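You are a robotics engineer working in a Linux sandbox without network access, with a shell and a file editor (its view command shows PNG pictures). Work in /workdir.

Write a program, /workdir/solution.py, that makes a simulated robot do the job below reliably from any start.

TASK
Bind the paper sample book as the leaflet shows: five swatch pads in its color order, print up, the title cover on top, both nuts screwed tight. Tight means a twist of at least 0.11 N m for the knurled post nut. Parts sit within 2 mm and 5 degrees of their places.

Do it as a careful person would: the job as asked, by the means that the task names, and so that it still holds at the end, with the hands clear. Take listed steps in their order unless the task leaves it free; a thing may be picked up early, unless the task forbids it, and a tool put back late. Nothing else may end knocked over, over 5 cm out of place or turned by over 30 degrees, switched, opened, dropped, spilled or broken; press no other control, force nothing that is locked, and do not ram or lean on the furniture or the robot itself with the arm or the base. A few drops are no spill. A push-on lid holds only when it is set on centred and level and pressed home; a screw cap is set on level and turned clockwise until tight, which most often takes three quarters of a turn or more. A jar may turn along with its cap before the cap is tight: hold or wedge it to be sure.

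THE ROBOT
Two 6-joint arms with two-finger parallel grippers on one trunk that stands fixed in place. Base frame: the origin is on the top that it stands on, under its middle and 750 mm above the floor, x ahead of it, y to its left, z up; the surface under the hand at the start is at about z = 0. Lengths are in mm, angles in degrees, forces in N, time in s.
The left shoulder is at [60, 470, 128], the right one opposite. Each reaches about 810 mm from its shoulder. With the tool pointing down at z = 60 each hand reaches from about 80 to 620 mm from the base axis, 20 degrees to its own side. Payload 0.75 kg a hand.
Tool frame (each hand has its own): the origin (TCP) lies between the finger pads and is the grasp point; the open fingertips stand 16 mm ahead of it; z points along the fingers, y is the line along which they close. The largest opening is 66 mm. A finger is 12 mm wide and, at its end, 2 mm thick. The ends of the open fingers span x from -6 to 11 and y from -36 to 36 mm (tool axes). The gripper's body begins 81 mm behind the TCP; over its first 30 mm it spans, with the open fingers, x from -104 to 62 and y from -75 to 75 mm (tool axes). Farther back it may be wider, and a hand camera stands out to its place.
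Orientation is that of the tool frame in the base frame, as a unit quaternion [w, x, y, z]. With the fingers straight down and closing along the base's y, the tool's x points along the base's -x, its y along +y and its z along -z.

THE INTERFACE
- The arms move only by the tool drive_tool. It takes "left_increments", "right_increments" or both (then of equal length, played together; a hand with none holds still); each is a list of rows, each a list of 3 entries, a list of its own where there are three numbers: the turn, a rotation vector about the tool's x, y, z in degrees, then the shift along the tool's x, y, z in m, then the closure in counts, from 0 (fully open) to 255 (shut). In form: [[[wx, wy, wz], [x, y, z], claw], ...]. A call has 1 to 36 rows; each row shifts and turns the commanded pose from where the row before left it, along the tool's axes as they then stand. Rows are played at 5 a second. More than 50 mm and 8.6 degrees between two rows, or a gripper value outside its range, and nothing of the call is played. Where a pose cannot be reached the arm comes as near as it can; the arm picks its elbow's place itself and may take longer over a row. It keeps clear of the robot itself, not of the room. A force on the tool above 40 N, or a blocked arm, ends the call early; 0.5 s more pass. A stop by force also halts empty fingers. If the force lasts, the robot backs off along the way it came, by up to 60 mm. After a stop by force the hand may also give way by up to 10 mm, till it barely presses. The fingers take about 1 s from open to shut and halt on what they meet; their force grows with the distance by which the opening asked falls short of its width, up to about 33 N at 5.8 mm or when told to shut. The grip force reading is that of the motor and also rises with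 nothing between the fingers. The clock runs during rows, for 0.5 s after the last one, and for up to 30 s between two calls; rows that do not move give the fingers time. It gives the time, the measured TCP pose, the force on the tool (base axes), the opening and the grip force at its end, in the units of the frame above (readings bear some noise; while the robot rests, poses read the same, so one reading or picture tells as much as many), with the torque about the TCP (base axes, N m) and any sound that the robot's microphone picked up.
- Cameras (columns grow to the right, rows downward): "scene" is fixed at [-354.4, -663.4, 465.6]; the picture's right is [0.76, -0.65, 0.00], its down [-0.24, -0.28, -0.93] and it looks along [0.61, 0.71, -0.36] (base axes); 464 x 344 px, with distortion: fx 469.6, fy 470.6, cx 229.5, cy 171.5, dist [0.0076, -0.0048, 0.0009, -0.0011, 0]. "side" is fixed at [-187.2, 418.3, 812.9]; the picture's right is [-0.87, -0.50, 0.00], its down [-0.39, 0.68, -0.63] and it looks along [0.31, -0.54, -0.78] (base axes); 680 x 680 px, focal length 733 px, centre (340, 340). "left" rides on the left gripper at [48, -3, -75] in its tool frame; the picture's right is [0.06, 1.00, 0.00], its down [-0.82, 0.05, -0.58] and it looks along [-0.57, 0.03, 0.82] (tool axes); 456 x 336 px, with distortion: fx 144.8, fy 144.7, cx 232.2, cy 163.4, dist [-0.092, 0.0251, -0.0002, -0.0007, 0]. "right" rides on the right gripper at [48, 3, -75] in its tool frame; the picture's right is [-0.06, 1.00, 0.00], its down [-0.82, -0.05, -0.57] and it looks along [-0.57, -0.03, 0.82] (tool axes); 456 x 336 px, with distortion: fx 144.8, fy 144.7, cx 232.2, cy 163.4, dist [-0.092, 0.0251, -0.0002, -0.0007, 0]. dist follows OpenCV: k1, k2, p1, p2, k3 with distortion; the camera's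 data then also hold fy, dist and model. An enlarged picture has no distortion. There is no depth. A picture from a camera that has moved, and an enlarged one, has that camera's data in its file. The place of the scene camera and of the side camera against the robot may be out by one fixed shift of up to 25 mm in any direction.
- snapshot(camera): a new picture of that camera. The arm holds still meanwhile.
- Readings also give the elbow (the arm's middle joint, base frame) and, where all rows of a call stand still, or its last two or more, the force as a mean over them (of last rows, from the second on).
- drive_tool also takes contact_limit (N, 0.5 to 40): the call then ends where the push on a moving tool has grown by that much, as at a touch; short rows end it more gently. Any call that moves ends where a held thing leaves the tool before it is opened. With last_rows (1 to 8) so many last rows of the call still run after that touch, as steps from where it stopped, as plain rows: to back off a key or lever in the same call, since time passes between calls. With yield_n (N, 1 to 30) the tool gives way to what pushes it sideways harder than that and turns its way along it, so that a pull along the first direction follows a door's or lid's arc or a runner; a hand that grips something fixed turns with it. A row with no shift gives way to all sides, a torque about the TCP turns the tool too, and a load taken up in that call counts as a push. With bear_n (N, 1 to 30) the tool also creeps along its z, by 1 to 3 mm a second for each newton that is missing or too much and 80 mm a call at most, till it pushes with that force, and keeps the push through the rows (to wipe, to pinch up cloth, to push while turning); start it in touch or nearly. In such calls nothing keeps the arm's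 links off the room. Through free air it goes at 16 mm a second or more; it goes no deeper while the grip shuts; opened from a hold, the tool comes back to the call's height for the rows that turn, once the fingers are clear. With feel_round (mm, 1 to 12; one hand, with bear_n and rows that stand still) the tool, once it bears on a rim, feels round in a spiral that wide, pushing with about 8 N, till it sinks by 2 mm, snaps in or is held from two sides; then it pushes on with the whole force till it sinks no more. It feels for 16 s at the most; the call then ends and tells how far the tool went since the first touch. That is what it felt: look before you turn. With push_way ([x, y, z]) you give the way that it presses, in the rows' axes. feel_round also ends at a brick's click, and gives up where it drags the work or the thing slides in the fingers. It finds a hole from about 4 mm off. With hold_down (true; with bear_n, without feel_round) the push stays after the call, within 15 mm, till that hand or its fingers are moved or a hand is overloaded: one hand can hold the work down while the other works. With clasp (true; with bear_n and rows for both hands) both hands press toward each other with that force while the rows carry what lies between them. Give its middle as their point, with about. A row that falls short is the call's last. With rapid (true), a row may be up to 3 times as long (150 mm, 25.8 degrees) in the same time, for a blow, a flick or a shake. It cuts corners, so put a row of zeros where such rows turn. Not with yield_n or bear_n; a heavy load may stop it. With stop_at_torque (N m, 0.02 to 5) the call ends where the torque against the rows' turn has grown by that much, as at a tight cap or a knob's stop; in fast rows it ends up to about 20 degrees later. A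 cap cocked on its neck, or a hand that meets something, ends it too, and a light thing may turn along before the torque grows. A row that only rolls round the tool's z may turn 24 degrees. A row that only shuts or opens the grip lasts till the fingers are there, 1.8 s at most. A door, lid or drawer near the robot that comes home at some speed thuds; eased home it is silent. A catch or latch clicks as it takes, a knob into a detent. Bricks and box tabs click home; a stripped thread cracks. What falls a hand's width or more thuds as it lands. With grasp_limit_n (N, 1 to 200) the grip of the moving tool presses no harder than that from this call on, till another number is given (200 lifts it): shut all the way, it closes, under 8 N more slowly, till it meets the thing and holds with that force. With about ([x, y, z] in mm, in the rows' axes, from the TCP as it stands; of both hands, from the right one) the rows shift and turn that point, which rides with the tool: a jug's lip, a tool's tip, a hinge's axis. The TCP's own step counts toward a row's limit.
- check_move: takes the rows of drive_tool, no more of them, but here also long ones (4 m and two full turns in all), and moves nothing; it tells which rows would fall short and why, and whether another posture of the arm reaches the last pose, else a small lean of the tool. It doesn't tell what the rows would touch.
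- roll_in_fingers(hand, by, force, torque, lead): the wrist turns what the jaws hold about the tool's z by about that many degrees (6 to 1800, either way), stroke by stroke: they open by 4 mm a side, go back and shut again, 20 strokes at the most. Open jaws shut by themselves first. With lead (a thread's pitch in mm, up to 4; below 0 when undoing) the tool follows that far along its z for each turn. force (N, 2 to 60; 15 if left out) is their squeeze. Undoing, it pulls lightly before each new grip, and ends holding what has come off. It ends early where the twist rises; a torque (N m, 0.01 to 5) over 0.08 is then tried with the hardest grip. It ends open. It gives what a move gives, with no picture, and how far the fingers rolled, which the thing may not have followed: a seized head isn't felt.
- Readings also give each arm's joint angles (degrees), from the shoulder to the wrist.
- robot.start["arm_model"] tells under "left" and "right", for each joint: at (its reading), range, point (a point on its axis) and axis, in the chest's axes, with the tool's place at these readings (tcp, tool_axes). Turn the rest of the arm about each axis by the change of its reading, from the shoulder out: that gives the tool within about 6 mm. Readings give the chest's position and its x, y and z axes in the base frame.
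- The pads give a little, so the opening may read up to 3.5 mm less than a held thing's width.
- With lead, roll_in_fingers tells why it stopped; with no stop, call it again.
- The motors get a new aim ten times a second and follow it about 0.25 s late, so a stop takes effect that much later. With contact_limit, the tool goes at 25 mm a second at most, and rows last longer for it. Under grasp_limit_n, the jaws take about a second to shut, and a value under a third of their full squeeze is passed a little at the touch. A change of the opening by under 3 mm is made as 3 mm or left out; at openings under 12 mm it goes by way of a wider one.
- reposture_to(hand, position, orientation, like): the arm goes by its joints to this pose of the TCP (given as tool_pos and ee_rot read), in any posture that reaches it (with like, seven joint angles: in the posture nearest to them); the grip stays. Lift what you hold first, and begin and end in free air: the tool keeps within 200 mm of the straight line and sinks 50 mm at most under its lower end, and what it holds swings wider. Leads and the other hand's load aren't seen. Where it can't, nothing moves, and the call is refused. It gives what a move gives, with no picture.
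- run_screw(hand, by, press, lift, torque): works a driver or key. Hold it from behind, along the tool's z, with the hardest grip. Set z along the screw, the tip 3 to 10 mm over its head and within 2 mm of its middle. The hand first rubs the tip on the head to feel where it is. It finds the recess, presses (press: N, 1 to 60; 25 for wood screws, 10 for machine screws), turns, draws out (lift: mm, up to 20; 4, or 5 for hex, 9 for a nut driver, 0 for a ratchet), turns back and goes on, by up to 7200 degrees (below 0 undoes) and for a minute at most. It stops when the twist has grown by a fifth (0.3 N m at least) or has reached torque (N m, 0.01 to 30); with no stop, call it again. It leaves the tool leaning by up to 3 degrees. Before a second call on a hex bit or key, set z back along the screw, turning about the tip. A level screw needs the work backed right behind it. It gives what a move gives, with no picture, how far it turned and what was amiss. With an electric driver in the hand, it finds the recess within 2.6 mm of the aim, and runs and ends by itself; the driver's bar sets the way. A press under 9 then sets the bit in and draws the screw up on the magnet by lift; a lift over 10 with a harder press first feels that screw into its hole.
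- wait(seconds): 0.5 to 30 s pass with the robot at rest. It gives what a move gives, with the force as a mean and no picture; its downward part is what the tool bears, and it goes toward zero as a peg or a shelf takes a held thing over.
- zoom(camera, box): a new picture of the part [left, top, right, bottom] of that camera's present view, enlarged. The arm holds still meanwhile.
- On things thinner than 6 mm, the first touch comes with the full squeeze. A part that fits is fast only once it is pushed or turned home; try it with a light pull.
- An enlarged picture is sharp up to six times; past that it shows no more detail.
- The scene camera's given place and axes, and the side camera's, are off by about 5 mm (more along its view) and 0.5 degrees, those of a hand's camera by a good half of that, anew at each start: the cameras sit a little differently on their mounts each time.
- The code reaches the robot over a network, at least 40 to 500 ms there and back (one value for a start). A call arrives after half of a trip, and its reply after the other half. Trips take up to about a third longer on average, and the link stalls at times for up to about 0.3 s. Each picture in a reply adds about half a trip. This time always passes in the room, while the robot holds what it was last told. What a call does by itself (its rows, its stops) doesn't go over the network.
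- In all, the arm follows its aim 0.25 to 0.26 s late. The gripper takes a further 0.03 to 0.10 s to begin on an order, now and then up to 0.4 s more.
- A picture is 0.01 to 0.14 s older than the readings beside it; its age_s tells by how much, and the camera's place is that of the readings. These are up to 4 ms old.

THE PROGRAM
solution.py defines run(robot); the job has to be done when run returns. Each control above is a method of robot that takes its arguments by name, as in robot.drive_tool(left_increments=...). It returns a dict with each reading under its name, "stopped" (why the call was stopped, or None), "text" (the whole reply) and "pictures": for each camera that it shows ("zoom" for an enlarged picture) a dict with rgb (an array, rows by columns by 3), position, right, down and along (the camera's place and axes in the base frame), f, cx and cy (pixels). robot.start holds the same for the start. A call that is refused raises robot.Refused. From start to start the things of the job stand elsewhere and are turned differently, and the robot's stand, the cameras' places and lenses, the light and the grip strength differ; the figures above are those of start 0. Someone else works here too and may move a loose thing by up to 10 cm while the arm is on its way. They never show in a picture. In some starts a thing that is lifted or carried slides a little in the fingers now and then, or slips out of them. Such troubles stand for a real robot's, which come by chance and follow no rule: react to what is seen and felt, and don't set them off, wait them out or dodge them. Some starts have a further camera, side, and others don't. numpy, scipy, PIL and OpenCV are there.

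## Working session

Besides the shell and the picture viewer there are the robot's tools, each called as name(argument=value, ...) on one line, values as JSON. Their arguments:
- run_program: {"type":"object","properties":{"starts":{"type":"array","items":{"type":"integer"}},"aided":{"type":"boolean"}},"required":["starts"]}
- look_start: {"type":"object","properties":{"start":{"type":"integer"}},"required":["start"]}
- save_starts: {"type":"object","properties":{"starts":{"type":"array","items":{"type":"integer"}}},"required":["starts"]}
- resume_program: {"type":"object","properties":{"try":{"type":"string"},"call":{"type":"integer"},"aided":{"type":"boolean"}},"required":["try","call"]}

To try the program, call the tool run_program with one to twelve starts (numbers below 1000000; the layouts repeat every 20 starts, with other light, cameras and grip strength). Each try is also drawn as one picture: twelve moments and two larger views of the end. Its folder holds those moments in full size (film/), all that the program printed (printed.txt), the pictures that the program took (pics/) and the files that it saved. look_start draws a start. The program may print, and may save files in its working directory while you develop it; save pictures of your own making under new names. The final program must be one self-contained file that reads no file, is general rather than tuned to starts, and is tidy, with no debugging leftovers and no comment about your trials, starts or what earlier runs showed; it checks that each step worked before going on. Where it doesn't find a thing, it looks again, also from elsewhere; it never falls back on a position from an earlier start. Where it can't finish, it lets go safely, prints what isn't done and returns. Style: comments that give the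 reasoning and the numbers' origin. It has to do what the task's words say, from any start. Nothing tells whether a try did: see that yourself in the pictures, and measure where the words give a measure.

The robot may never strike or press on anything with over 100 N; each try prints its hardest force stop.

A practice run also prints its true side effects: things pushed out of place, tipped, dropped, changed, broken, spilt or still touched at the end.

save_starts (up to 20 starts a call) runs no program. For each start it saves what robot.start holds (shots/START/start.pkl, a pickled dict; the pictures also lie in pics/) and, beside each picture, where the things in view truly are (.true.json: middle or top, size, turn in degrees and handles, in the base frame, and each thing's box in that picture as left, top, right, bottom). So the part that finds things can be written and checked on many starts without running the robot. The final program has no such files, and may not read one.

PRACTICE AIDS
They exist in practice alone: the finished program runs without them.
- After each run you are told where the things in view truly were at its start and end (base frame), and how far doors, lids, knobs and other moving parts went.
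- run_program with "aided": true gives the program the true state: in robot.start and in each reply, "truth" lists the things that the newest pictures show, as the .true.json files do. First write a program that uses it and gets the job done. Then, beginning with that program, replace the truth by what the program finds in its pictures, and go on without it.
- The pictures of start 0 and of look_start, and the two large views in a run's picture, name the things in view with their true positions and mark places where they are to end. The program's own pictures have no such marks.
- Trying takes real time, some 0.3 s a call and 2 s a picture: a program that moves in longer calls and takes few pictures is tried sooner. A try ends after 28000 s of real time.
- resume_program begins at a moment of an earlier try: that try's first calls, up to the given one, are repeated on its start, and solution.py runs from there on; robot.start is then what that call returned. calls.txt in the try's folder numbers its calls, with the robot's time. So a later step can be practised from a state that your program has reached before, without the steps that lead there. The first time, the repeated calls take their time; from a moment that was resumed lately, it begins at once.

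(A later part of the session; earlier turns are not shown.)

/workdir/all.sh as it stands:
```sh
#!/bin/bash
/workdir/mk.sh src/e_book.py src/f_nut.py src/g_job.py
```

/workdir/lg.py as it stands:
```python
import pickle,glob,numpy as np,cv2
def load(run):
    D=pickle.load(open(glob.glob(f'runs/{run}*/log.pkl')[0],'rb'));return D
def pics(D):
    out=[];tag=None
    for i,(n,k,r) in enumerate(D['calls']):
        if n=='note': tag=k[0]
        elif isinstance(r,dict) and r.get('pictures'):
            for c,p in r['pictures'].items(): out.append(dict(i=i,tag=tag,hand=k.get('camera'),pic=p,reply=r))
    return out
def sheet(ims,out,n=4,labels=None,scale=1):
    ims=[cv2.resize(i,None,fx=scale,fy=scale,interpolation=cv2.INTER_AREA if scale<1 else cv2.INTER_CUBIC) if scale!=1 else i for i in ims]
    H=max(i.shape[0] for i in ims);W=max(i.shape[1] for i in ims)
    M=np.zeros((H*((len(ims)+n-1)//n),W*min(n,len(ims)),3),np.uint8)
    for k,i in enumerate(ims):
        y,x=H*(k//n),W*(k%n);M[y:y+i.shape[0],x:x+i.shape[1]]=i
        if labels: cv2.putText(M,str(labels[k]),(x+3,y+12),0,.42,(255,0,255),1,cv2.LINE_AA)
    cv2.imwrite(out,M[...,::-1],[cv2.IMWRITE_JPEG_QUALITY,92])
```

```bash
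cd /workdir && cat src/dev.py src/x10.py src/x11.py src/xr.py mkres.py tr.sh t1.py t20.py ed.py; ls runs | tail -40; df -h /workdir | tail -1; nproc
```

```text
import pickle as _pickle
_calls=[]
class _Log:
    def __init__(s, robot):
        s._r = robot; s.start = robot.start; s.Refused = robot.Refused; s.calls = _calls
    def __getattr__(s, name):
        def call(**k):
            try:
                r = getattr(s._r, name)(**k)
            except s.Refused as e:
                s.calls.append((name, k, str(e))); raise
            s.calls.append((name, k, r)); return r
        return call
    def note(s, *a):
        s.calls.append(('note', a, None))
        if a[0]=='hover': P('    hover',*a[1:])
_run = run
def run(robot):
    log = _Log(robot)
    try:
        _run(log)
    finally:
        open('trace.txt','w').write('\n'.join(_out)+'\n')
        _pickle.dump(dict(start=robot.start, calls=log.calls), open('log.pkl', 'wb'))
np.set_printoptions(suppress=True,linewidth=200)
_out=[]
def P(*a): _out.append('%4d '%len(_calls)+' '.join(str(np.round(x,2) if isinstance(x,(np.ndarray,float,np.floating)) else x) for x in a))

_rng=None
_thread=Book.thread
_dropped=set()
class Enough(Exception): pass
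def truth_of(hand,part):
    r=hand.robot.zoom(camera='scene',box=[130,60,330,210]) if 0 else hand.reply
    for t in r.get('truth',[]):
        if part.colour in t['name'] or (part.colour=='navy' and 'title' in t['name']): return {k:(np.round(v,1).tolist() if k!='name' else v) for k,v in t.items() if k in('name','centre','yaw','tilt')}
def thread(self,hand,part,held):
    if len(self.parts)>=_first and part.name not in _dropped:
        _dropped.add(part.name)
        hand.rise();T=self.pose_for(hand);on=pose((0,0,POST_HEIGHT+part.thickness));kind=_rng.choice(['high','high','low','low','way'])
        goal=raised(T@on@inverse(held),25)
        if kind=='way':
            f=_rng.uniform(.1,.5);g=raised(goal,hand.CLEAR-goal[2,3]);g[:2,3]+=f*(hand.at-g)[:2,3];hand.move(g)
        else: hand.travel(goal)
        if kind=='low':
            held=hand.holding(part,held);hand.hover(T@on@inverse(held)@pose((*_rng.normal(0,1.5,2),0)),4+_rng.uniform(0,8),apply(held,HOLES),1.5)
        hand.grip(56);hand.taken_at=None;hand.let_go()
        hand.travel(hand.within_reach(T@pose((0,0,POST_HEIGHT+17+70))@self.grasp(hand)));hand.look(tag='fallen')
        r=hand.robot.calls[-1][2]
        P('DROP',kind,len(self.parts),[{k:(np.round(v,1).tolist() if k!='name' else v) for k,v in t.items() if k in('name','centre','yaw','tilt')} for t in r.get('truth',[]) if part.colour in t['name'] or 'back' in t['name'] or (part.colour=='navy' and 'title' in t['name'])])
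        for dy in(-50,50):
            hand.travel(hand.within_reach(T@pose((0,dy,POST_HEIGHT+17+60))@self.grasp(hand)));hand.look(tag='fallen')
        raise Trouble('dropped')
    return _thread(self,hand,part,held)
Book.thread=thread
def _nn(self): raise Enough()
Job.find_nuts=_nn
Job.ATTEMPTS=2
_r0=run
def run(robot):
    global _rng,_first
    _rng=np.random.default_rng(int(abs(sum(robot.start['left_tool_pos'])*10+robot.start['right_tool_pos'][0]*100)));_first=_rng.integers(0,5)
    try: _r0(robot)
    except Enough: pass
def run(robot):
    job,parts=resumed(robot);job.ATTEMPTS=3
    job.hand.let_go()
    try: job.insist(lambda again: job.add(parts[_S['n']],True))
    except Trouble as t: print(t)

import pickle,base64
_S=pickle.loads(base64.b64decode(b'gASVTR0AAAAAAAB9lCiMBXN0YXJ0lH2UKIwHc3RvcHBlZJROjAR0ZXh0lFi7AgAAY2xvY2s6IDAuMApsZWZ0X3Rvb2xfcG9zOiBbMzQxLjIsIDMwNC43LCAyODguMl0KbGVmdF9lZV9yb3Q6IFstMC4wMDQsIDAuMDAxLCAxLjAsIDAuMDAzXQpsZWZ0X3dyaXN0X2ZvcmNlOiBbMC4zLCAtMC42LCAxLjBdCmxlZnRfbW9tZW50OiBbMC4wNSwgLTAuMDMsIC0wLjAxXQpsZWZ0X2dyaXBwZXJfd2lkdGg6IDY2LjAKbGVmdF9ncmlwX2ZvcmNlOiAwLjAKbGVmdF9qb2ludCBhbmdsZXM6IFszMC41LCAtNC45LCAwLjAsIDg0LjIsIC0wLjEsIDEwMS40LCAzMC4zXQpsZWZ0X2VsYm93OiBbODguOSwgNDUzLjEsIDQzMi4xXQpyaWdodF90b29sX3BvczogWzI4Mi41LCAtNjUuNywgMjU5LjBdCnJpZ2h0X2VlX3JvdDogWy0wLjAwMywgMC4wLCAxLjAsIC0wLjAwNl0KcmlnaHRfd3Jpc3RfZm9yY2U6IFstMC4zLCAwLjcsIDAuMF0KcmlnaHRfbW9tZW50OiBbMC4wMSwgMC4wMywgMC4wN10KcmlnaHRfZ3JpcHBlcl93aWR0aDogNjYuMApyaWdodF9ncmlwX2ZvcmNlOiAwLjAKcmlnaHRfam9pbnQgYW5nbGVzOiBbNjEuMiwgMjMuNywgMC4wLCA1MC44LCAwLjAsIDEwNi4zLCA2MS4xXQpyaWdodF9lbGJvdzogWzE0NC4xLCAtMzE2LjksIDM3OS4yXQpjaGVzdCBwb3NpdGlvbjogWy0wLjEsIC0wLjAsIDEyNy45XQpjaGVzdCBheGVzOiBbWzEuMCwgLTAuMDAwMiwgMC4wXSwgWzAuMDAwMiwgMS4wLCAwLjBdLCBbMC4wLCAwLjAsIDEuMF1dlIwFY2xvY2uURwAAAAAAAAAAjA1sZWZ0X3Rvb2xfcG9zlF2UKEdAdVMzMzMzM0dAcwszMzMzM0dAcgMzMzMzM2WMC2xlZnRfZWVfcm90lF2UKEe/cGJN0vGp/Ec/UGJN0vGp/Ec/8AAAAAAAAEc/aJN0vGp++mWMEGxlZnRfd3Jpc3RfZm9yY2WUXZQoRz/TMzMzMzMzR7/jMzMzMzMzRz/wAAAAAAAAZYwLbGVmdF9tb21lbnSUXZQoRz+pmZmZmZmaR7+euFHrhR64R7+EeuFHrhR7ZYwSbGVmdF9ncmlwcGVyX3dpZHRolEdAUIAAAAAAAIwPbGVmdF9ncmlwX2ZvcmNllEcAAAAAAAAAAIwRbGVmdF9qb2ludCBhbmdsZXOUXZQoR0A+gAAAAAAAR8ATmZmZmZmaRwAAAAAAAAAAR0BVDMzMzMzNR7+5mZmZmZmaR0BZWZmZmZmaR0A+TMzMzMzNZYwKbGVmdF9lbGJvd5RdlChHQFY5mZmZmZpHQHxRmZmZmZpHQHsBmZmZmZpljA5yaWdodF90b29sX3Bvc5RdlChHQHGoAAAAAABHwFBszMzMzM1HQHAwAAAAAABljAxyaWdodF9lZV9yb3SUXZQoR79ok3S8an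76RwAAAAAAAAAARz/wAAAAAAAAR794k3S8an76ZYwRcmlnaHRfd3Jpc3RfZm9yY2WUXZQoR7/TMzMzMzMzRz/mZmZmZmZmRwAAAAAAAAAAZYwMcmlnaHRfbW9tZW50lF2UKEc/hHrhR64Ue0c/nrhR64UeuEc/seuFHrhR7GWME3JpZ2h0X2dyaXBwZXJfd2lkdGiUR0BQgAAAAAAAjBByaWdodF9ncmlwX2ZvcmNllEcAAAAAAAAAAIwScmlnaHRfam9pbnQgYW5nbGVzlF2UKEdATpmZmZmZmkdAN7MzMzMzM0cAAAAAAAAAAEdASWZmZmZmZkcAAAAAAAAAAEdAWpMzMzMzM0dATozMzMzMzWWMC3JpZ2h0X2VsYm93lF2UKEdAYgMzMzMzM0fAc85mZmZmZkdAd7MzMzMzM2WMDmNoZXN0IHBvc2l0aW9ulF2UKEe/uZmZmZmZmkeAAAAAAAAAAEdAX/mZmZmZmmWMCmNoZXN0IGF4ZXOUXZQoXZQoRz/wAAAAAAAAR78qNuLrHEMtRwAAAAAAAAAAZV2UKEc/Kjbi6xxDLUc/8AAAAAAAAEcAAAAAAAAAAGVdlChHAAAAAAAAAABHAAAAAAAAAABHP/AAAAAAAABlZYwIcGljdHVyZXOUfZQojARsZWZ0lH2UKIwIcG9zaXRpb26UjBZudW1weS5fY29yZS5tdWx0aWFycmF5lIwMX3JlY29uc3RydWN0lJOUjAVudW1weZSMB25kYXJyYXmUk5RLAIWUQwFilIeUUpQoSwFLA4WUaDKMBWR0eXBllJOUjAJmOJSJiIeUUpQoSwOMATyUTk5OSv////9K/////0sAdJRiiUMYZmZmZmZeckDNzMzMzNxyQGZmZmZmvnZAlHSUYowFcmlnaHSUaDFoNEsAhZRoNoeUUpQoSwFLA4WUaD6JQxjV52or9petv/wYc9cS8u8/kst/SL99fT+UdJRijARkb3dulGgxaDRLAIWUaDaHlFKUKEsBSwOFlGg+iUMYBaOSOgFN6j8Sg8DKoUWmP5MYBFYOLeI/lHSUYowFYWxvbmeUaDFoNEsAhZRoNoeUUpQoSwFLA4WUaD6JQxgYldQJaCLiP+hqK/aX3aM/vHSTGARW6r+UdJRijAFmlEdAYhmZmZmZmowCY3iUR0BtBmZmZmZmjAJjeZRHQGRszMzMzM2MAmZ5lEdAYhZmZmZmZowEZGlzdJRoMWg0SwCFlGg2h5RSlChLAUsFhZRoPolDKFpkO99Pjbe/3bWEfNCzmT8tQxzr4jYqv8e6uI0G8Ea/AAAAAAAAAACUdJRijAVtb2RlbJSMBnJhZGlhbJSMBWFnZV9zlEc/q6XjU/fO2YwDcmdilGgxaDRLAIWUaDaHlFKUKEsBTVABTcgBSwCHlGg7jAJmOJSJiIeUUpQoSwNoP05OTkr/////Sv////9LAHSUYolDAJR0lGJ1jAVyaWdodJR9lCiMCHBvc2l0aW9ulGgxaDRLAIWUaDaHlFKUKEsBSwOFlGg+iUMYAAAAAACAbUDNzMzMzAxPwAAAAAAA0HRAlHSUYowFcmlnaHSUaDFoNEsAhZRoNoeUUpQoSwFLA4WUaD6JQxhLyAc9m1WvP1YOLbKd7+8/ObTIdr6fir+UdJRijARkb3dulGgxaDRLAIWUaDaHlFKUKEsBSwOFlGg+iUMYbHh6pSxD6j9JLv8h/falv5f/kH77OuI/lHSUYowFYWxvbmeUaDFoNEsAhZRoNoeUUpQoSwFLA4WUaD6JQxh2cRsN4C3iP7Kd76fGS6e/QfFjzF1L6r+UdJRiaFhHQGIZmZmZmZqMAmN4lEdAbQZmZmZmZowCY3mUR0BkbMzMzMzNjAJmeZRHQGIWZmZmZmaMBGRpc3SUaDFoNEsAhZRoNoeUUpQoSwFLBYWUaD6JQyhaZDvfT423v921hHzQs5k/LUMc6+I2Kr/HuriNBvBGvwAAAAAAAAAAlHSUYowFbW9kZWyUjAZyYWRpYWyUjAVhZ2Vfc5RHP5iTdLxqfvpoZmgxaDRLAIWUaDaHlFKUKEsBTVABTcgBSwCHlGhtiWhvdJRidXWMCWFybV9tb2RlbJR9lCiMBGxlZnSUfZQojAJhdJRdlChHQD54UeuFHrhHwBOuFHrhR65HAAAAAAAAAABHQFUK4UeuFHtHv664UeuFHrhHQFlbhR64UexHQD5ZmZmZmZpljAVyYW5nZZRdlChdlChHwGXgAAAAAABHQGXgAAAAAABlXZQoR8BaAAAAAAAAR0BRgAAAAAAAZV2UKEcAAAAAAAAAAEcAAAAAAAAAAGVdlChHQAAAAAAAAABHQGZAAAAAAABlXZQoR8Bl4AAAAAAAR0Bl4AAAAAAAZV2UKEfAWkAAAAAAAEdAX4AAAA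AAAGVdlChHwGXgAAAAAABHQGXgAAAAAABlZYwFcG9pbnSUXZQoXZQoR0BOAAAAAAAAR0B9YAAAAAAAR8BIAAAAAAAAZV2UKEdATgAAAAAAAEdAfWAAAAAAAEcAAAAAAAAAAGVdlChHQE4AAAAAAABHQH1gAAAAAABHAAAAAAAAAABlXZQoR0BWQAAAAAAAR0B8UAAAAAAAR0BzAAAAAAAAZV2UKEdAcCTMzMzMzUdAdhTMzMzMzUdAdVZmZmZmZmVdlChHQHVwAAAAAABHQHL4AAAAAABHQHaAAAAAAABlXZQoR0B1YAAAAAAAR0BzAzMzMzMzR0Bv6ZmZmZmaZWWMBGF4aXOUXZQoXZQoRwAAAAAAAAAARwAAAAAAAAAAR7/wAAAAAAAAZV2UKEc/4DlYEGJN00c/65SvTw2ETUcAAAAAAAAAAGVdlChHAAAAAAAAAABHAAAAAAAAAABHAAAAAAAAAABlXZQoRz/gOVgQYk3TRz/rlK9PDYRNRwAAAAAAAAAAZV2UKEe/6xj8UEgW8Ec/3+De0ojOcEe/x+KCQLeANGVdlChHP+A4hllK9PFHP+uVgQYk3S9HP1BiTdLxqfxlXZQoRz+DqSowVTJhR798QyylenhsRz/v/y5I6KceZWWMBnNsaWRlc5RdlCiJiYmJiYmJZYwDdGNwlF2UKEdAdVGZmZmZmkdAcw5mZmZmZkdAZAmZmZmZmmWMCXRvb2xfYXhlc5RdlChdlChHv/AAAAAAAABHP1BiTdLxqfxHP4IFvAGjbi9lXZQoRz9SBbwBo24vRz/wAAAAAAAARz972lEZzgdfZV2UKEe/ggW8AaNuL0c/fEMspXp4bEe/7/8uSOinHmVldYwFcmlnaHSUfZQoaKVdlChHQE6UeuFHrhRHQDe1wo9cKPZHAAAAAAAAAABHQElqPXCj1wpHP6R64UeuFHtHQFqSj1wo9cNHQE6TMzMzMzNlaKddlChdlChHwGXgAAAAAABHQGXgAAAAAABlXZQoR8BaAAAAAAAAR0BRgAAAAAAAZV2UKEcAAAAAAAAAAEcAAAAAAAAAAGVdlChHQAAAAAAAAABHQGZAAAAAAABlXZQoR8Bl4AAAAAAAR0Bl4AAAAAAAZV2UKEfAWkAAAAAAAEdAX4AAAAAAAGVdlChHwGXgAAAAAABHQGXgAAAAAABlZWiwXZQoXZQoR0BOAAAAAAAAR8B9YAAAAAAAR8BIAAAAAAAAZV2UKEdATgAAAAAAAEfAfWAAAAAAAEcAAAAAAAAAAGVdlChHQE4AAAAAAABHwH1gAAAAAABHAAAAAAAAAABlXZQoR0BiEAAAAAAAR8BzyZmZmZmaR0BvWZmZmZmaZV2UKEdAbbAAAAAAAEfAYnZmZmZmZkdAcwGZmZmZmmVdlChHQHHAAAAAAABHwE+mZmZmZmZHQHSrMzMzMzNlXZQoR0BxszMzMzMzR8BQJmZmZmZmR0BsQAAAAAAAZWVouV2UKF2UKEcAAAAAAAAAAEcAAAAAAAAAAEc/8AAAAAAAAGVdlChHv+wIMSbpeNVHP97fpD/lyR1HAAAAAAAAAABlXZQoRwAAAAAAAAAARwAAAAAAAAAARwAAAAAAAAAAZV2UKEe/7AgxJul41Uc/3t+kP+XJHUcAAAAAAAAAAGVdlChHP93A6+36Q/5HP+sEgW8AaNxHP9EOVgQYk3VlXZQoR7/sCDEm6XjVRz/e3F1jiGWVRz9G8AaNuLrHZV2UKEe/fyEtdzGPxUe/iWUr08NhE0e/7/8uSOinHmVlaMJdlCiJiYmJiYmJZWjEXZQoR0BxqAAAAAAAR8BQbMzMzMzNR0BgYAAAAAAAZWjGXZQoXZQoR7/wAAAAAAAARz9AYk3S8an8Rz972lEZzgdfZV2UKEc/Ojbi6xxDLUc/7/8uSOinHke/iWUr08NhE2VdlChHv3vaURnOB19Hv4llK9PDYRNHv+//Lkjopx5lZXV1dYwFaGFuZHOUfZQoaHFoMWg0SwCFlGg2h5RSlChLAUsESwSGlGg7jAJmOJSJiIeUUpQoSwNoP05OTkr/////Sv////9LAHSUYolDgC8N+wRYWa+/z86r9Asn6r8ir0bC/1Xiv4X2pRExo0hAB2Yy2aDw7z+8HU1Gbnupv5MFmd09Q6K/pNoCWFXiFEBzHz/cXsBEP73kBg4VX+K/jW6lm3Iz6j/0KWD0eO1RwAAAAAAAAAAAAAAAAAAAAAAAAAAAAAAAAAAAAAAAAPA/lHSUYmgxaDRLAIWUaDaHlFKUKEsBSwaFlGj0iUMwAAAAAAAAAAAAAAAAAAAAAAAAAAAAAAAAAAAAAAAAAAAAAAAAAAAAAAAAAAAAAAAAlHSUYoaUaCxoMWg0SwCFlGg2h5RSlChLAUsESwSGlGj0iU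OAs+JmlSCprj/2WYNwtibqvyC04J+jV+K/u4E4RyrPRkAjK0S/S/HvP6qwNtRa4qg/t/OeY5XqoT/UNvcI1VEHwJSCd/kWM0i/gwNok2Bg4r9fJ/briTLqP50f+SoqJ1LAAAAAAAAAAAAAAAAAAAAAAAAAAAAAAAAAAAAAAAAA8D+UdJRiaDFoNEsAhZRoNoeUUpQoSwFLBoWUaPSJQzAAAAAAAAAAAAAAAAAAAAAAAAAAAAAAAAAd7XCcWu/VvwU6pCECNdi/AAAAAAAAAACUdJRihpR1jAFulEsAjAhtZWFzdXJlZJR9lGgsaDFoNEsAhZRoNoeUUpQoSwFLBEsEhpRobYlDgNFFNmY3r5c/SVVexLv97z9uJxrX8YZxvzu9TRvsQnFAhm9T8c79779u8vtxWa+XPyVQ0vZtHRI//TDEDkkWJkBm/r2KGwcmP1jvZX4RhHE/nAt+y+z/7z8WpSXXzE8vQAAAAAAAAAAAAAAAAAAAAAAAAAAAAAAAAAAAAAAAAPA/lHSUYmgxaDRLAIWUaDaHlFKUKEsBSwaFlGj0iUMwAAAAAAAAAAAAAAAAAAAAAAAAAAAAAAAA1Xf9VBXd4L/6bHPNpVXdvwAAAAAAAAAAlHSUYoaUc4wEYm9va5RoMWg0SwCFlGg2h5RSlChLAUsESwSGlGhtiUOAGMnvSMfLqj8c5hLtxfTvPwAAAAAAAAAAAAAAAAAwcUAc5hLtxfTvvxjJ70jHy6o/AAAAAAAAAIAAAAAAAAAkQAAAAAAAAACAAAAAAAAAAAD+///////vPwAAAAAAAC1AAAAAAAAAAAAAAAAAAAAAAAAAAAAAAAAAAAAAAAAA8D+UdJRijAVob21lc5R9lCiMBnB1cnBsZZRoMWg0SwCFlGg2h5RSlChLAUsESwSGlGhtiUOAGMnvSMfLqj8c5hLtxfTvPwAAAAAAAAAAAAAAAABAd0Ac5hLtxfTvvxjJ70jHy6o/AAAAAAAAAIAAAAAAAABuQAAAAAAAAACAAAAAAAAAAAD+///////vPwAAAAAAADxAAAAAAAAAAAAAAAAAAAAAAAAAAAAAAAAAAAAAAAAA8D+UdJRijAVncmVlbpRoMWg0SwCFlGg2h5RSlChLAUsESwSGlGhtiUOAGMnvSMfLqj8c5hLtxfTvPwAAAAAAAAAAAAAAAABAaUAc5hLtxfTvvxjJ70jHy6o/AAAAAAAAAIAAAAAAAOBsQAAAAAAAAACAAAAAAAAAAAD+///////vPwAAAAAAADxAAAAAAAAAAAAAAAAAAAAAAAAAAAAAAAAAAAAAAAAA8D+UdJRijAZ5ZWxsb3eUaDFoNEsAhZRoNoeUUpQoSwFLBEsEhpRobYlDgBjJ70jHy6o/HOYS7cX07z8AAAAAAAAAAAAAAAAAgGxAHOYS7cX0778Yye9Ix8uqPwAAAAAAAACAAAAAAABga8AAAAAAAAAAgAAAAAAAAAAA/v//////7z8AAAAAAAA8QAAAAAAAAAAAAAAAAAAAAAAAAAAAAAAAAAAAAAAAAPA/lHSUYowGb3JhbmdllGgxaDRLAIWUaDaHlFKUKEsBSwRLBIaUaG2JQ4AAye9Ix8uqvx7mEu3F9O+/AAAAAAAAAAAAAAAAAOB4QB7mEu3F9O8/AMnvSMfLqr8AAAAAAAAAAAAAAAAAIGrAAAAAAAAAAAAAAAAAAAAAAAAAAAAAAPA/AAAAAAAAPEAAAAAAAAAAAAAAAAAAAAAAAAAAAAAAAAAAAAAAAADwP5R0lGKMA3JlZJRoMWg0SwCFlGg2h5RSlChLAUsESwSGlGhtiUOAAMnvSMfLqr8e5hLtxfTvvwAAAAAAAAAAAAAAAADwcUAe5hLtxfTvPwDJ70jHy6q/AAAAAAAAAAAAAAAAAIBtQAAAAAAAAAAAAAAAAAAAAAAAAAAAAADwPwAAAAAAADxAAAAAAAAAAAAAAAAAAAAAAAAAAAAAAAAAAAAAAAAA8D+UdJRijAV0aXRsZZRoMWg0SwCFlGg2h5RSlChLAUsESwSGlGhtiUOAGMnvSMfLqj8c5hLtxfTvPwAAAAAAAAAAAAAAAAAQeEAc5hLtxfTvvxjJ70jHy6o/AAAAAAAAAIAAAAAAAAAwQAAAAAAAAACAAAAAAAAAAAD+///////vPwAAAAAAADlAAAAAAAAAAAAAAAAAAAAAAAAAAAAAAAAAAAAAAAAA8D+UdJRijAdrbnVybGVklGgxaDRLAIWUaDaHlFKUKEsBSwRLBIaUaG2JQ4A3HKG0lCboP9NPOIFv/uS/AAAAAAAAAAAAAAAAAGBnQNNPOIFv/uQ/NxyhtJQm6D8AAAAAAAAAAAAAAAAAABxAAAAAAAAAAAAAAAAAAAAAAP///////+8/AAAAAAAAN0AAAA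AAAAAAAAAAAAAAAAAAAAAAAAAAAAAAAAAAAADwP5R0lGKMBGJhY2uUaDFoNEsAhZRoNoeUUpQoSwFLBEsEhpRobYlDgBjJ70jHy6o/HOYS7cX07z8AAAAAAAAAAAAAAAAAMHFAHOYS7cX0778Yye9Ix8uqPwAAAAAAAACAAAAAAAAAJEAAAAAAAAAAgAAAAAAAAAAA/v//////7z8AAAAAAABFQAAAAAAAAAAAAAAAAAAAAAAAAAAAAAAAAAAAAAAAAPA/lHSUYowGc2FtcGxllGgxaDRLAIWUaDaHlFKUKEsBSwRLBIaUaG2JQ4AYye9Ix8uqPxzmEu3F9O8/AAAAAAAAAAAAAAAAAMByQBzmEu3F9O+/GMnvSMfLqj8AAAAAAAAAgAAAAAAAACZAAAAAAAAAAIAAAAAAAAAAAP7//////+8/AAAAAAAALEAAAAAAAAAAAAAAAAAAAAAAAAAAAAAAAAAAAAAAAADwP5R0lGKMBXdoaXRllGgxaDRLAIWUaDaHlFKUKEsBSwRLBIaUaG2JQ4AYye9Ix8uqPxzmEu3F9O8/AAAAAAAAAAAAAAAAAJBzQBzmEu3F9O+/GMnvSMfLqj8AAAAAAAAAgAAAAAAAwGrAAAAAAAAAAIAAAAAAAAAAAP7//////+8/AAAAAAAAPEAAAAAAAAAAAAAAAAAAAAAAAAAAAAAAAAAAAAAAAADwP5R0lGKMB2xlYWZsZXSUaDFoNEsAhZRoNoeUUpQoSwFLBEsEhpRobYlDgFBidt1tbMg/wrY4aX1p7z8AAAAAAAAAAAAAAAAA8IJAwrY4aX1p779QYnbdbWzIPwAAAAAAAACAAAAAAAAAQkAAAAAAAAAAgAAAAAAAAAAAAAAAAAAA8D8AAAAAACBhQAAAAAAAAAAAAAAAAAAAAAAAAAAAAAAAAAAAAAAAAPA/lHSUYowEdGllZJRoMWg0SwCFlGg2h5RSlChLAUsESwSGlGhtiUOAAAAAAAAAsDwAAAAAAADwPwAAAAAAAAAAAAAAAACYgUAAAAAAAADwvwAAAAAAALA8AAAAAAAAAIAAAAAAAACFQAAAAAAAAACAAAAAAAAAAAAAAAAAAADwPwAAAAAAIGxAAAAAAAAAAAAAAAAAAAAAAAAAAAAAAAAAAAAAAAAA8D+UdJRijARuYXZ5lGpLAQAAdXUu'))
def resumed(robot):
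    now=robot.start;robot.start=_S['start'];job=Job(robot)
    for h in job.hands:
        h.read(now);h.aim=h.q.copy();h.mount,h.bend=_S['hands'][h.hand];h.mount_known=True;h.bend_known=bool(np.abs(h.bend).max())
        h.claw=0 if h.width>64 else 255 if now[h.hand+'_grip_force']>10 else round(255*(1-h.width/66))
    job.hand=min(job.hands,key=lambda h:abs(h.at[1,3]))
    job.leaflet=pose((480,-40,42),(0,0,-88))@pose(turn=(63,0,0))
    parts=[Part(c+' pad',c,PAD) for c in['purple','green','yellow','orange','red']]+[Part('title cover','navy',COVER)]
    job.book.start_from(_S['book']);job.book.parts=parts[:_S['n']]
    for p in parts[:_S['n']+1]: p.home=_S['homes'][p.colour];job.cleared.append(np.r_[p.home[:2,3],20])
    job.book.measured={h:_S['measured'][h.hand] for h in job.hands if h.hand in _S['measured']}
    return job,parts
# mkres.py RUN logindex nparts -> src/xr.py  (resume harness)
from dv import *
import sys,base64
run,idx,n=sys.argv[1],int(sys.argv[2]),int(sys.argv[3])
for f in('d_hand','e_book'): exec(open(f'src/{f}.py').read())
D=load(run);L=looks(run);st=dict(D['start'])
st['pictures']={h:{**st['pictures'][h],'rgb':np.zeros((336,456,0))} for h in('left','right')}
truth={t['name']:t for t in st.pop('truth')}
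S=dict(start=st,hands={},n=n,measured={})
for i,o in L.items():
    if i<idx:
        S['hands'][o['hand']]=(o['mount'],o['bend'])
        if o['tag']=='stack' and i+3 in L or i+2 in L and L[i+2]['tag']=='post' and o['tag']=='stack':
            for k in range(n,-1,-1):
                b=Book();b.sighting=pose((*truth['back cover']['centre'][:2],BACK_TOP),(0,0,-87));b.parts=[Part(c,c,PAD) for c in['purple','green','yellow','orange','red']][:k]+[Part('t','navy',COVER)]*(k==6)
                T=b.find(o['v'])
                if T is not None and abs(T[2,3]-BACK_TOP)<8 and lean(T)<3: S['measured'][o['hand']]=(T,o['bend']);break
S['book']=pose((*truth['back cover']['centre'][:2],BACK_TOP),(0,0,-87))
S['homes']={k.split()[0]:pose((*t['centre'][:2],t['centre'][2]+4),(0,0,t['yaw'])) for k,t in truth.items() if 'centre' in t}
S['homes']['navy']=S['homes']['title']
open('src/xr.py','w').write('''
import pickle,base64
_S=pickle.loads(base64.b64decode(%r))
def resumed(robot):
    now=robot.start;robot.start=_S['start'];job=Job(robot)
    for h in job.hands:
        h.read(now);h.aim=h.q.copy();h.mount,h.bend=_S['hands'][h.hand];h.mount_known=True;h.bend_known=bool(np.abs(h.bend).max())
        h.claw=0 if h.width>64 else 255 if now[h.hand+'_grip_force']>10 else round(255*(1-h.width/66))
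    job.hand=min(job.hands,key=lambda h:abs(h.at[1,3]))
    job.leaflet=pose((480,-40,42),(0,0,-88))@pose(turn=(63,0,0))
    parts=[Part(c+' pad',c,PAD) for c in['purple','green','yellow','orange','red']]+[Part('title cover','navy',COVER)]
    job.book.start_from(_S['book']);job.book.parts=parts[:_S['n']]
    for p in parts[:_S['n']+1]: p.home=_S['homes'][p.colour];job.cleared.append(np.r_[p.home[:2,3],20])
    job.book.measured={h:_S['measured'][h.hand] for h in job.hands if h.hand in _S['measured']}
    return job,parts
'''%base64.b64encode(pickle.dumps(S)))
print('call',sum(c[0]!='note' for c in D['calls'][:idx]),{h:v[0][:3,3] for h,v in S['measured'].items()})
#!/bin/bash
# tr.sh RUN FROM TO [extra grep -v patterns]
awk -v a=$2 -v b=$3 '$1>=a && $1<=b' runs/$1/trace.txt | grep -v -E "${4:-NOTHING}" | cut -c1-170
from dv import *
import sys
D=load(sys.argv[1])
P=pics(D)
if len(sys.argv)>2: P=[p for p in P if eval(sys.argv[2],dict(i=p['i'],t=p['tag'],h=p['hand']))]
sheet([p['pic']['rgb'] for p in P],'v/t1.jpg',4 if len(P)<=16 else 6,[p['hand'][0]+' '+str(p['tag'])+' %d'%p['i'] for p in P],1 if len(P)<=16 else .66)
from lg import *
import sys
# truth of chosen things over time, printed when it changes
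run,names,a,b=sys.argv[1],sys.argv[2].split(','),int(sys.argv[3]),int(sys.argv[4])
D=load(run);last={}
for i,(n,k,r) in enumerate(D['calls']):
    if n=='zoom' and a<=i<=b:
        for t in r.get('truth',[]):
            key=t['name']
            if any(key.startswith(x) for x in names):
                v=np.array(t['centre']+[t['yaw'],t['tilt']*2])
                if 'nut' in key: v[3]=0
                if not any(np.abs(v-u).max()<2.5 for u in last.get(key,[])[-(2 if 'nut' in key else 1):]):
                    print(i,D['calls'][i-1][1][0],key[:8],t['centre'],t['yaw'],t['tilt']); last.setdefault(key,[]).append(v)
def sub(f,a,b,n=1):
    f='/workdir/src/'+f;s=open(f).read();assert s.count(a)>=1,(f,a);open(f,'w').write(s.replace(a,b) if n==0 else s.replace(a,b,n))
def cut(f,a,b,new):
    """replace from the start of a up to (not including) b"""
    f='/workdir/src/'+f;s=open(f).read();i=s.index(a);j=s.index(b,i+1) if b else len(s);open(f,'w').write(s[:i]+new+s[j:])
014_start111
014_start5
015_start111
016_start111
016_start5
016_start6
017_start5
017_start6
018_start111
018_start5
019_start2
020_start12
020_start6
021_start12
021_start6
022_start12
023_start200
023_start201
023_start203
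023_start204
023_start206
023_start208
023_start209
023_start213
023_start214
023_start215
023_start216
023_start218
024_start201
025_start213
025_start215
025_start300
025_start301
025_start302
025_start304
025_start305
025_start307
025_start310
025_start311
026_start301
/dev/vda        252G  2.1G   80G   3% /
2
```

```bash
cd /workdir && ./tr.sh 026_start301 0 400 "hover|step|touch|tip " | head -50; cat runs/026_start301/printed.txt | tail -5; python3 t20.py 026_start301 purple 0 400 | tail -12
```

```text
   4   sighted [244.53   7.8   65.2 ] 93.56
   8   part [  2.65 -35.55  -4.43   2.82 -47.71   0.55] True False 47.79
  12   part [ -5.    46.54 -19.2   -3.04  60.27   0.62] True False 12.59
  17   part [ 12.98 -12.36 -15.49  -0.22 -12.59  -0.77] True False 0.0
  23   part [-1.07  0.14 -0.45  0.   -0.   -0.24] True False 0.0
  29   part [-11.98   2.77 -29.99   0.     0.     3.38] True False 0.0
  33   part [ 3.99  0.12 -1.    0.    0.    0.2 ] True False 0.0
  39   seize 0.99 [ 0.18 -0.56  0.08  0.64 -1.38 -0.1 ]
  41     in [ -1.07  -0.04 -15.65] [ 4.2  9.1 -0.5]
  42     in [-0.71 -0.26 -8.95] [-1.6 -3.6  0.6]
  43     in [ 0.8   0.75 -1.71] [0.7 0.7 2.5]
  44   grip 49.1 22.0
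  50   part [-11.57   9.43  10.51  -1.56  -1.95  -1.01] True True 91.54
  54   part [-0.18 -0.27  0.68 -0.43  0.08  0.01] True True 91.98
  58   seize 0.94 [ 0.34 -0.02  0.33 -0.5  -0.06  0.2 ]
  60     in [  0.57  -0.09 -18.31] [-1.5  5.7  0.9]
  61     in [-0.63  1.07 -8.46] [-2.5  6.   0. ]
  62     in [-0.06  0.72 -0.03] [-1.7  5.2  0.9]
  63   grip 48.9 22.2
  81   nest [ 0.41  2.09  3.63 -0.38  1.94 -1.24] 3.87
  85   top 0.68
  89   book [-0.31  0.51  0.45  0.    0.    0.58] [-0.07 -0.22]
  95   part [ 3.26 -2.53  1.38  0.   -0.    1.79] True True 0.0
 102   still 1.0 [ 0.48  1.7   0.25 -0.19  0.11  0.03]
 104   grip 48.9 22.1
 109     held 0.99 [ 0.8   0.72  0.3   0.41 -0.29  0.11] 48.9
 116     held 0.95 [ 0.01 -0.01 -0.03 -0.04 -0.04  0.01] 48.9
 118   through 0.15 [-0.28 -0.11  0.  ]
 124     held 0.99 [-0.   -0.07  0.01 -0.57 -0.01 -0.  ] 48.9
 124   sunk [6.01 5.1 ] [ 0.34 -0.07 -5.59  0.12  0.54 -0.14]
 134   seat 0.93 [ 1.13  0.8   2.69  1.18  1.22 -0.26] [-1.76 -0.22 -0.25]
 134   top 0.69
 138   book [0.31 1.28 0.74 0.   0.   0.14] [-0.03 -0.25]
3 search purple s [252.0, 7.0, 19.0] -84.0 178
49 part purple s [208.0, 3.0, 222.0] 1.0 93
80 stack purple s [376.0, 236.0, 24.0] -84.0 0
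108 held purple s [276.0, 9.0, 89.0] -86.0 0
115 held purple s [276.0, 9.0, 74.0] -86.0 0
123 held purple s [275.0, 9.0, 63.0] -86.0 1
133 stack purple s [276.0, 8.0, 19.0] -86.0 0
```

```bash
cd /workdir && ./all.sh && cp -r src src_ctx6 && wc -l solution.py
```

```text
1638 solution.py
```

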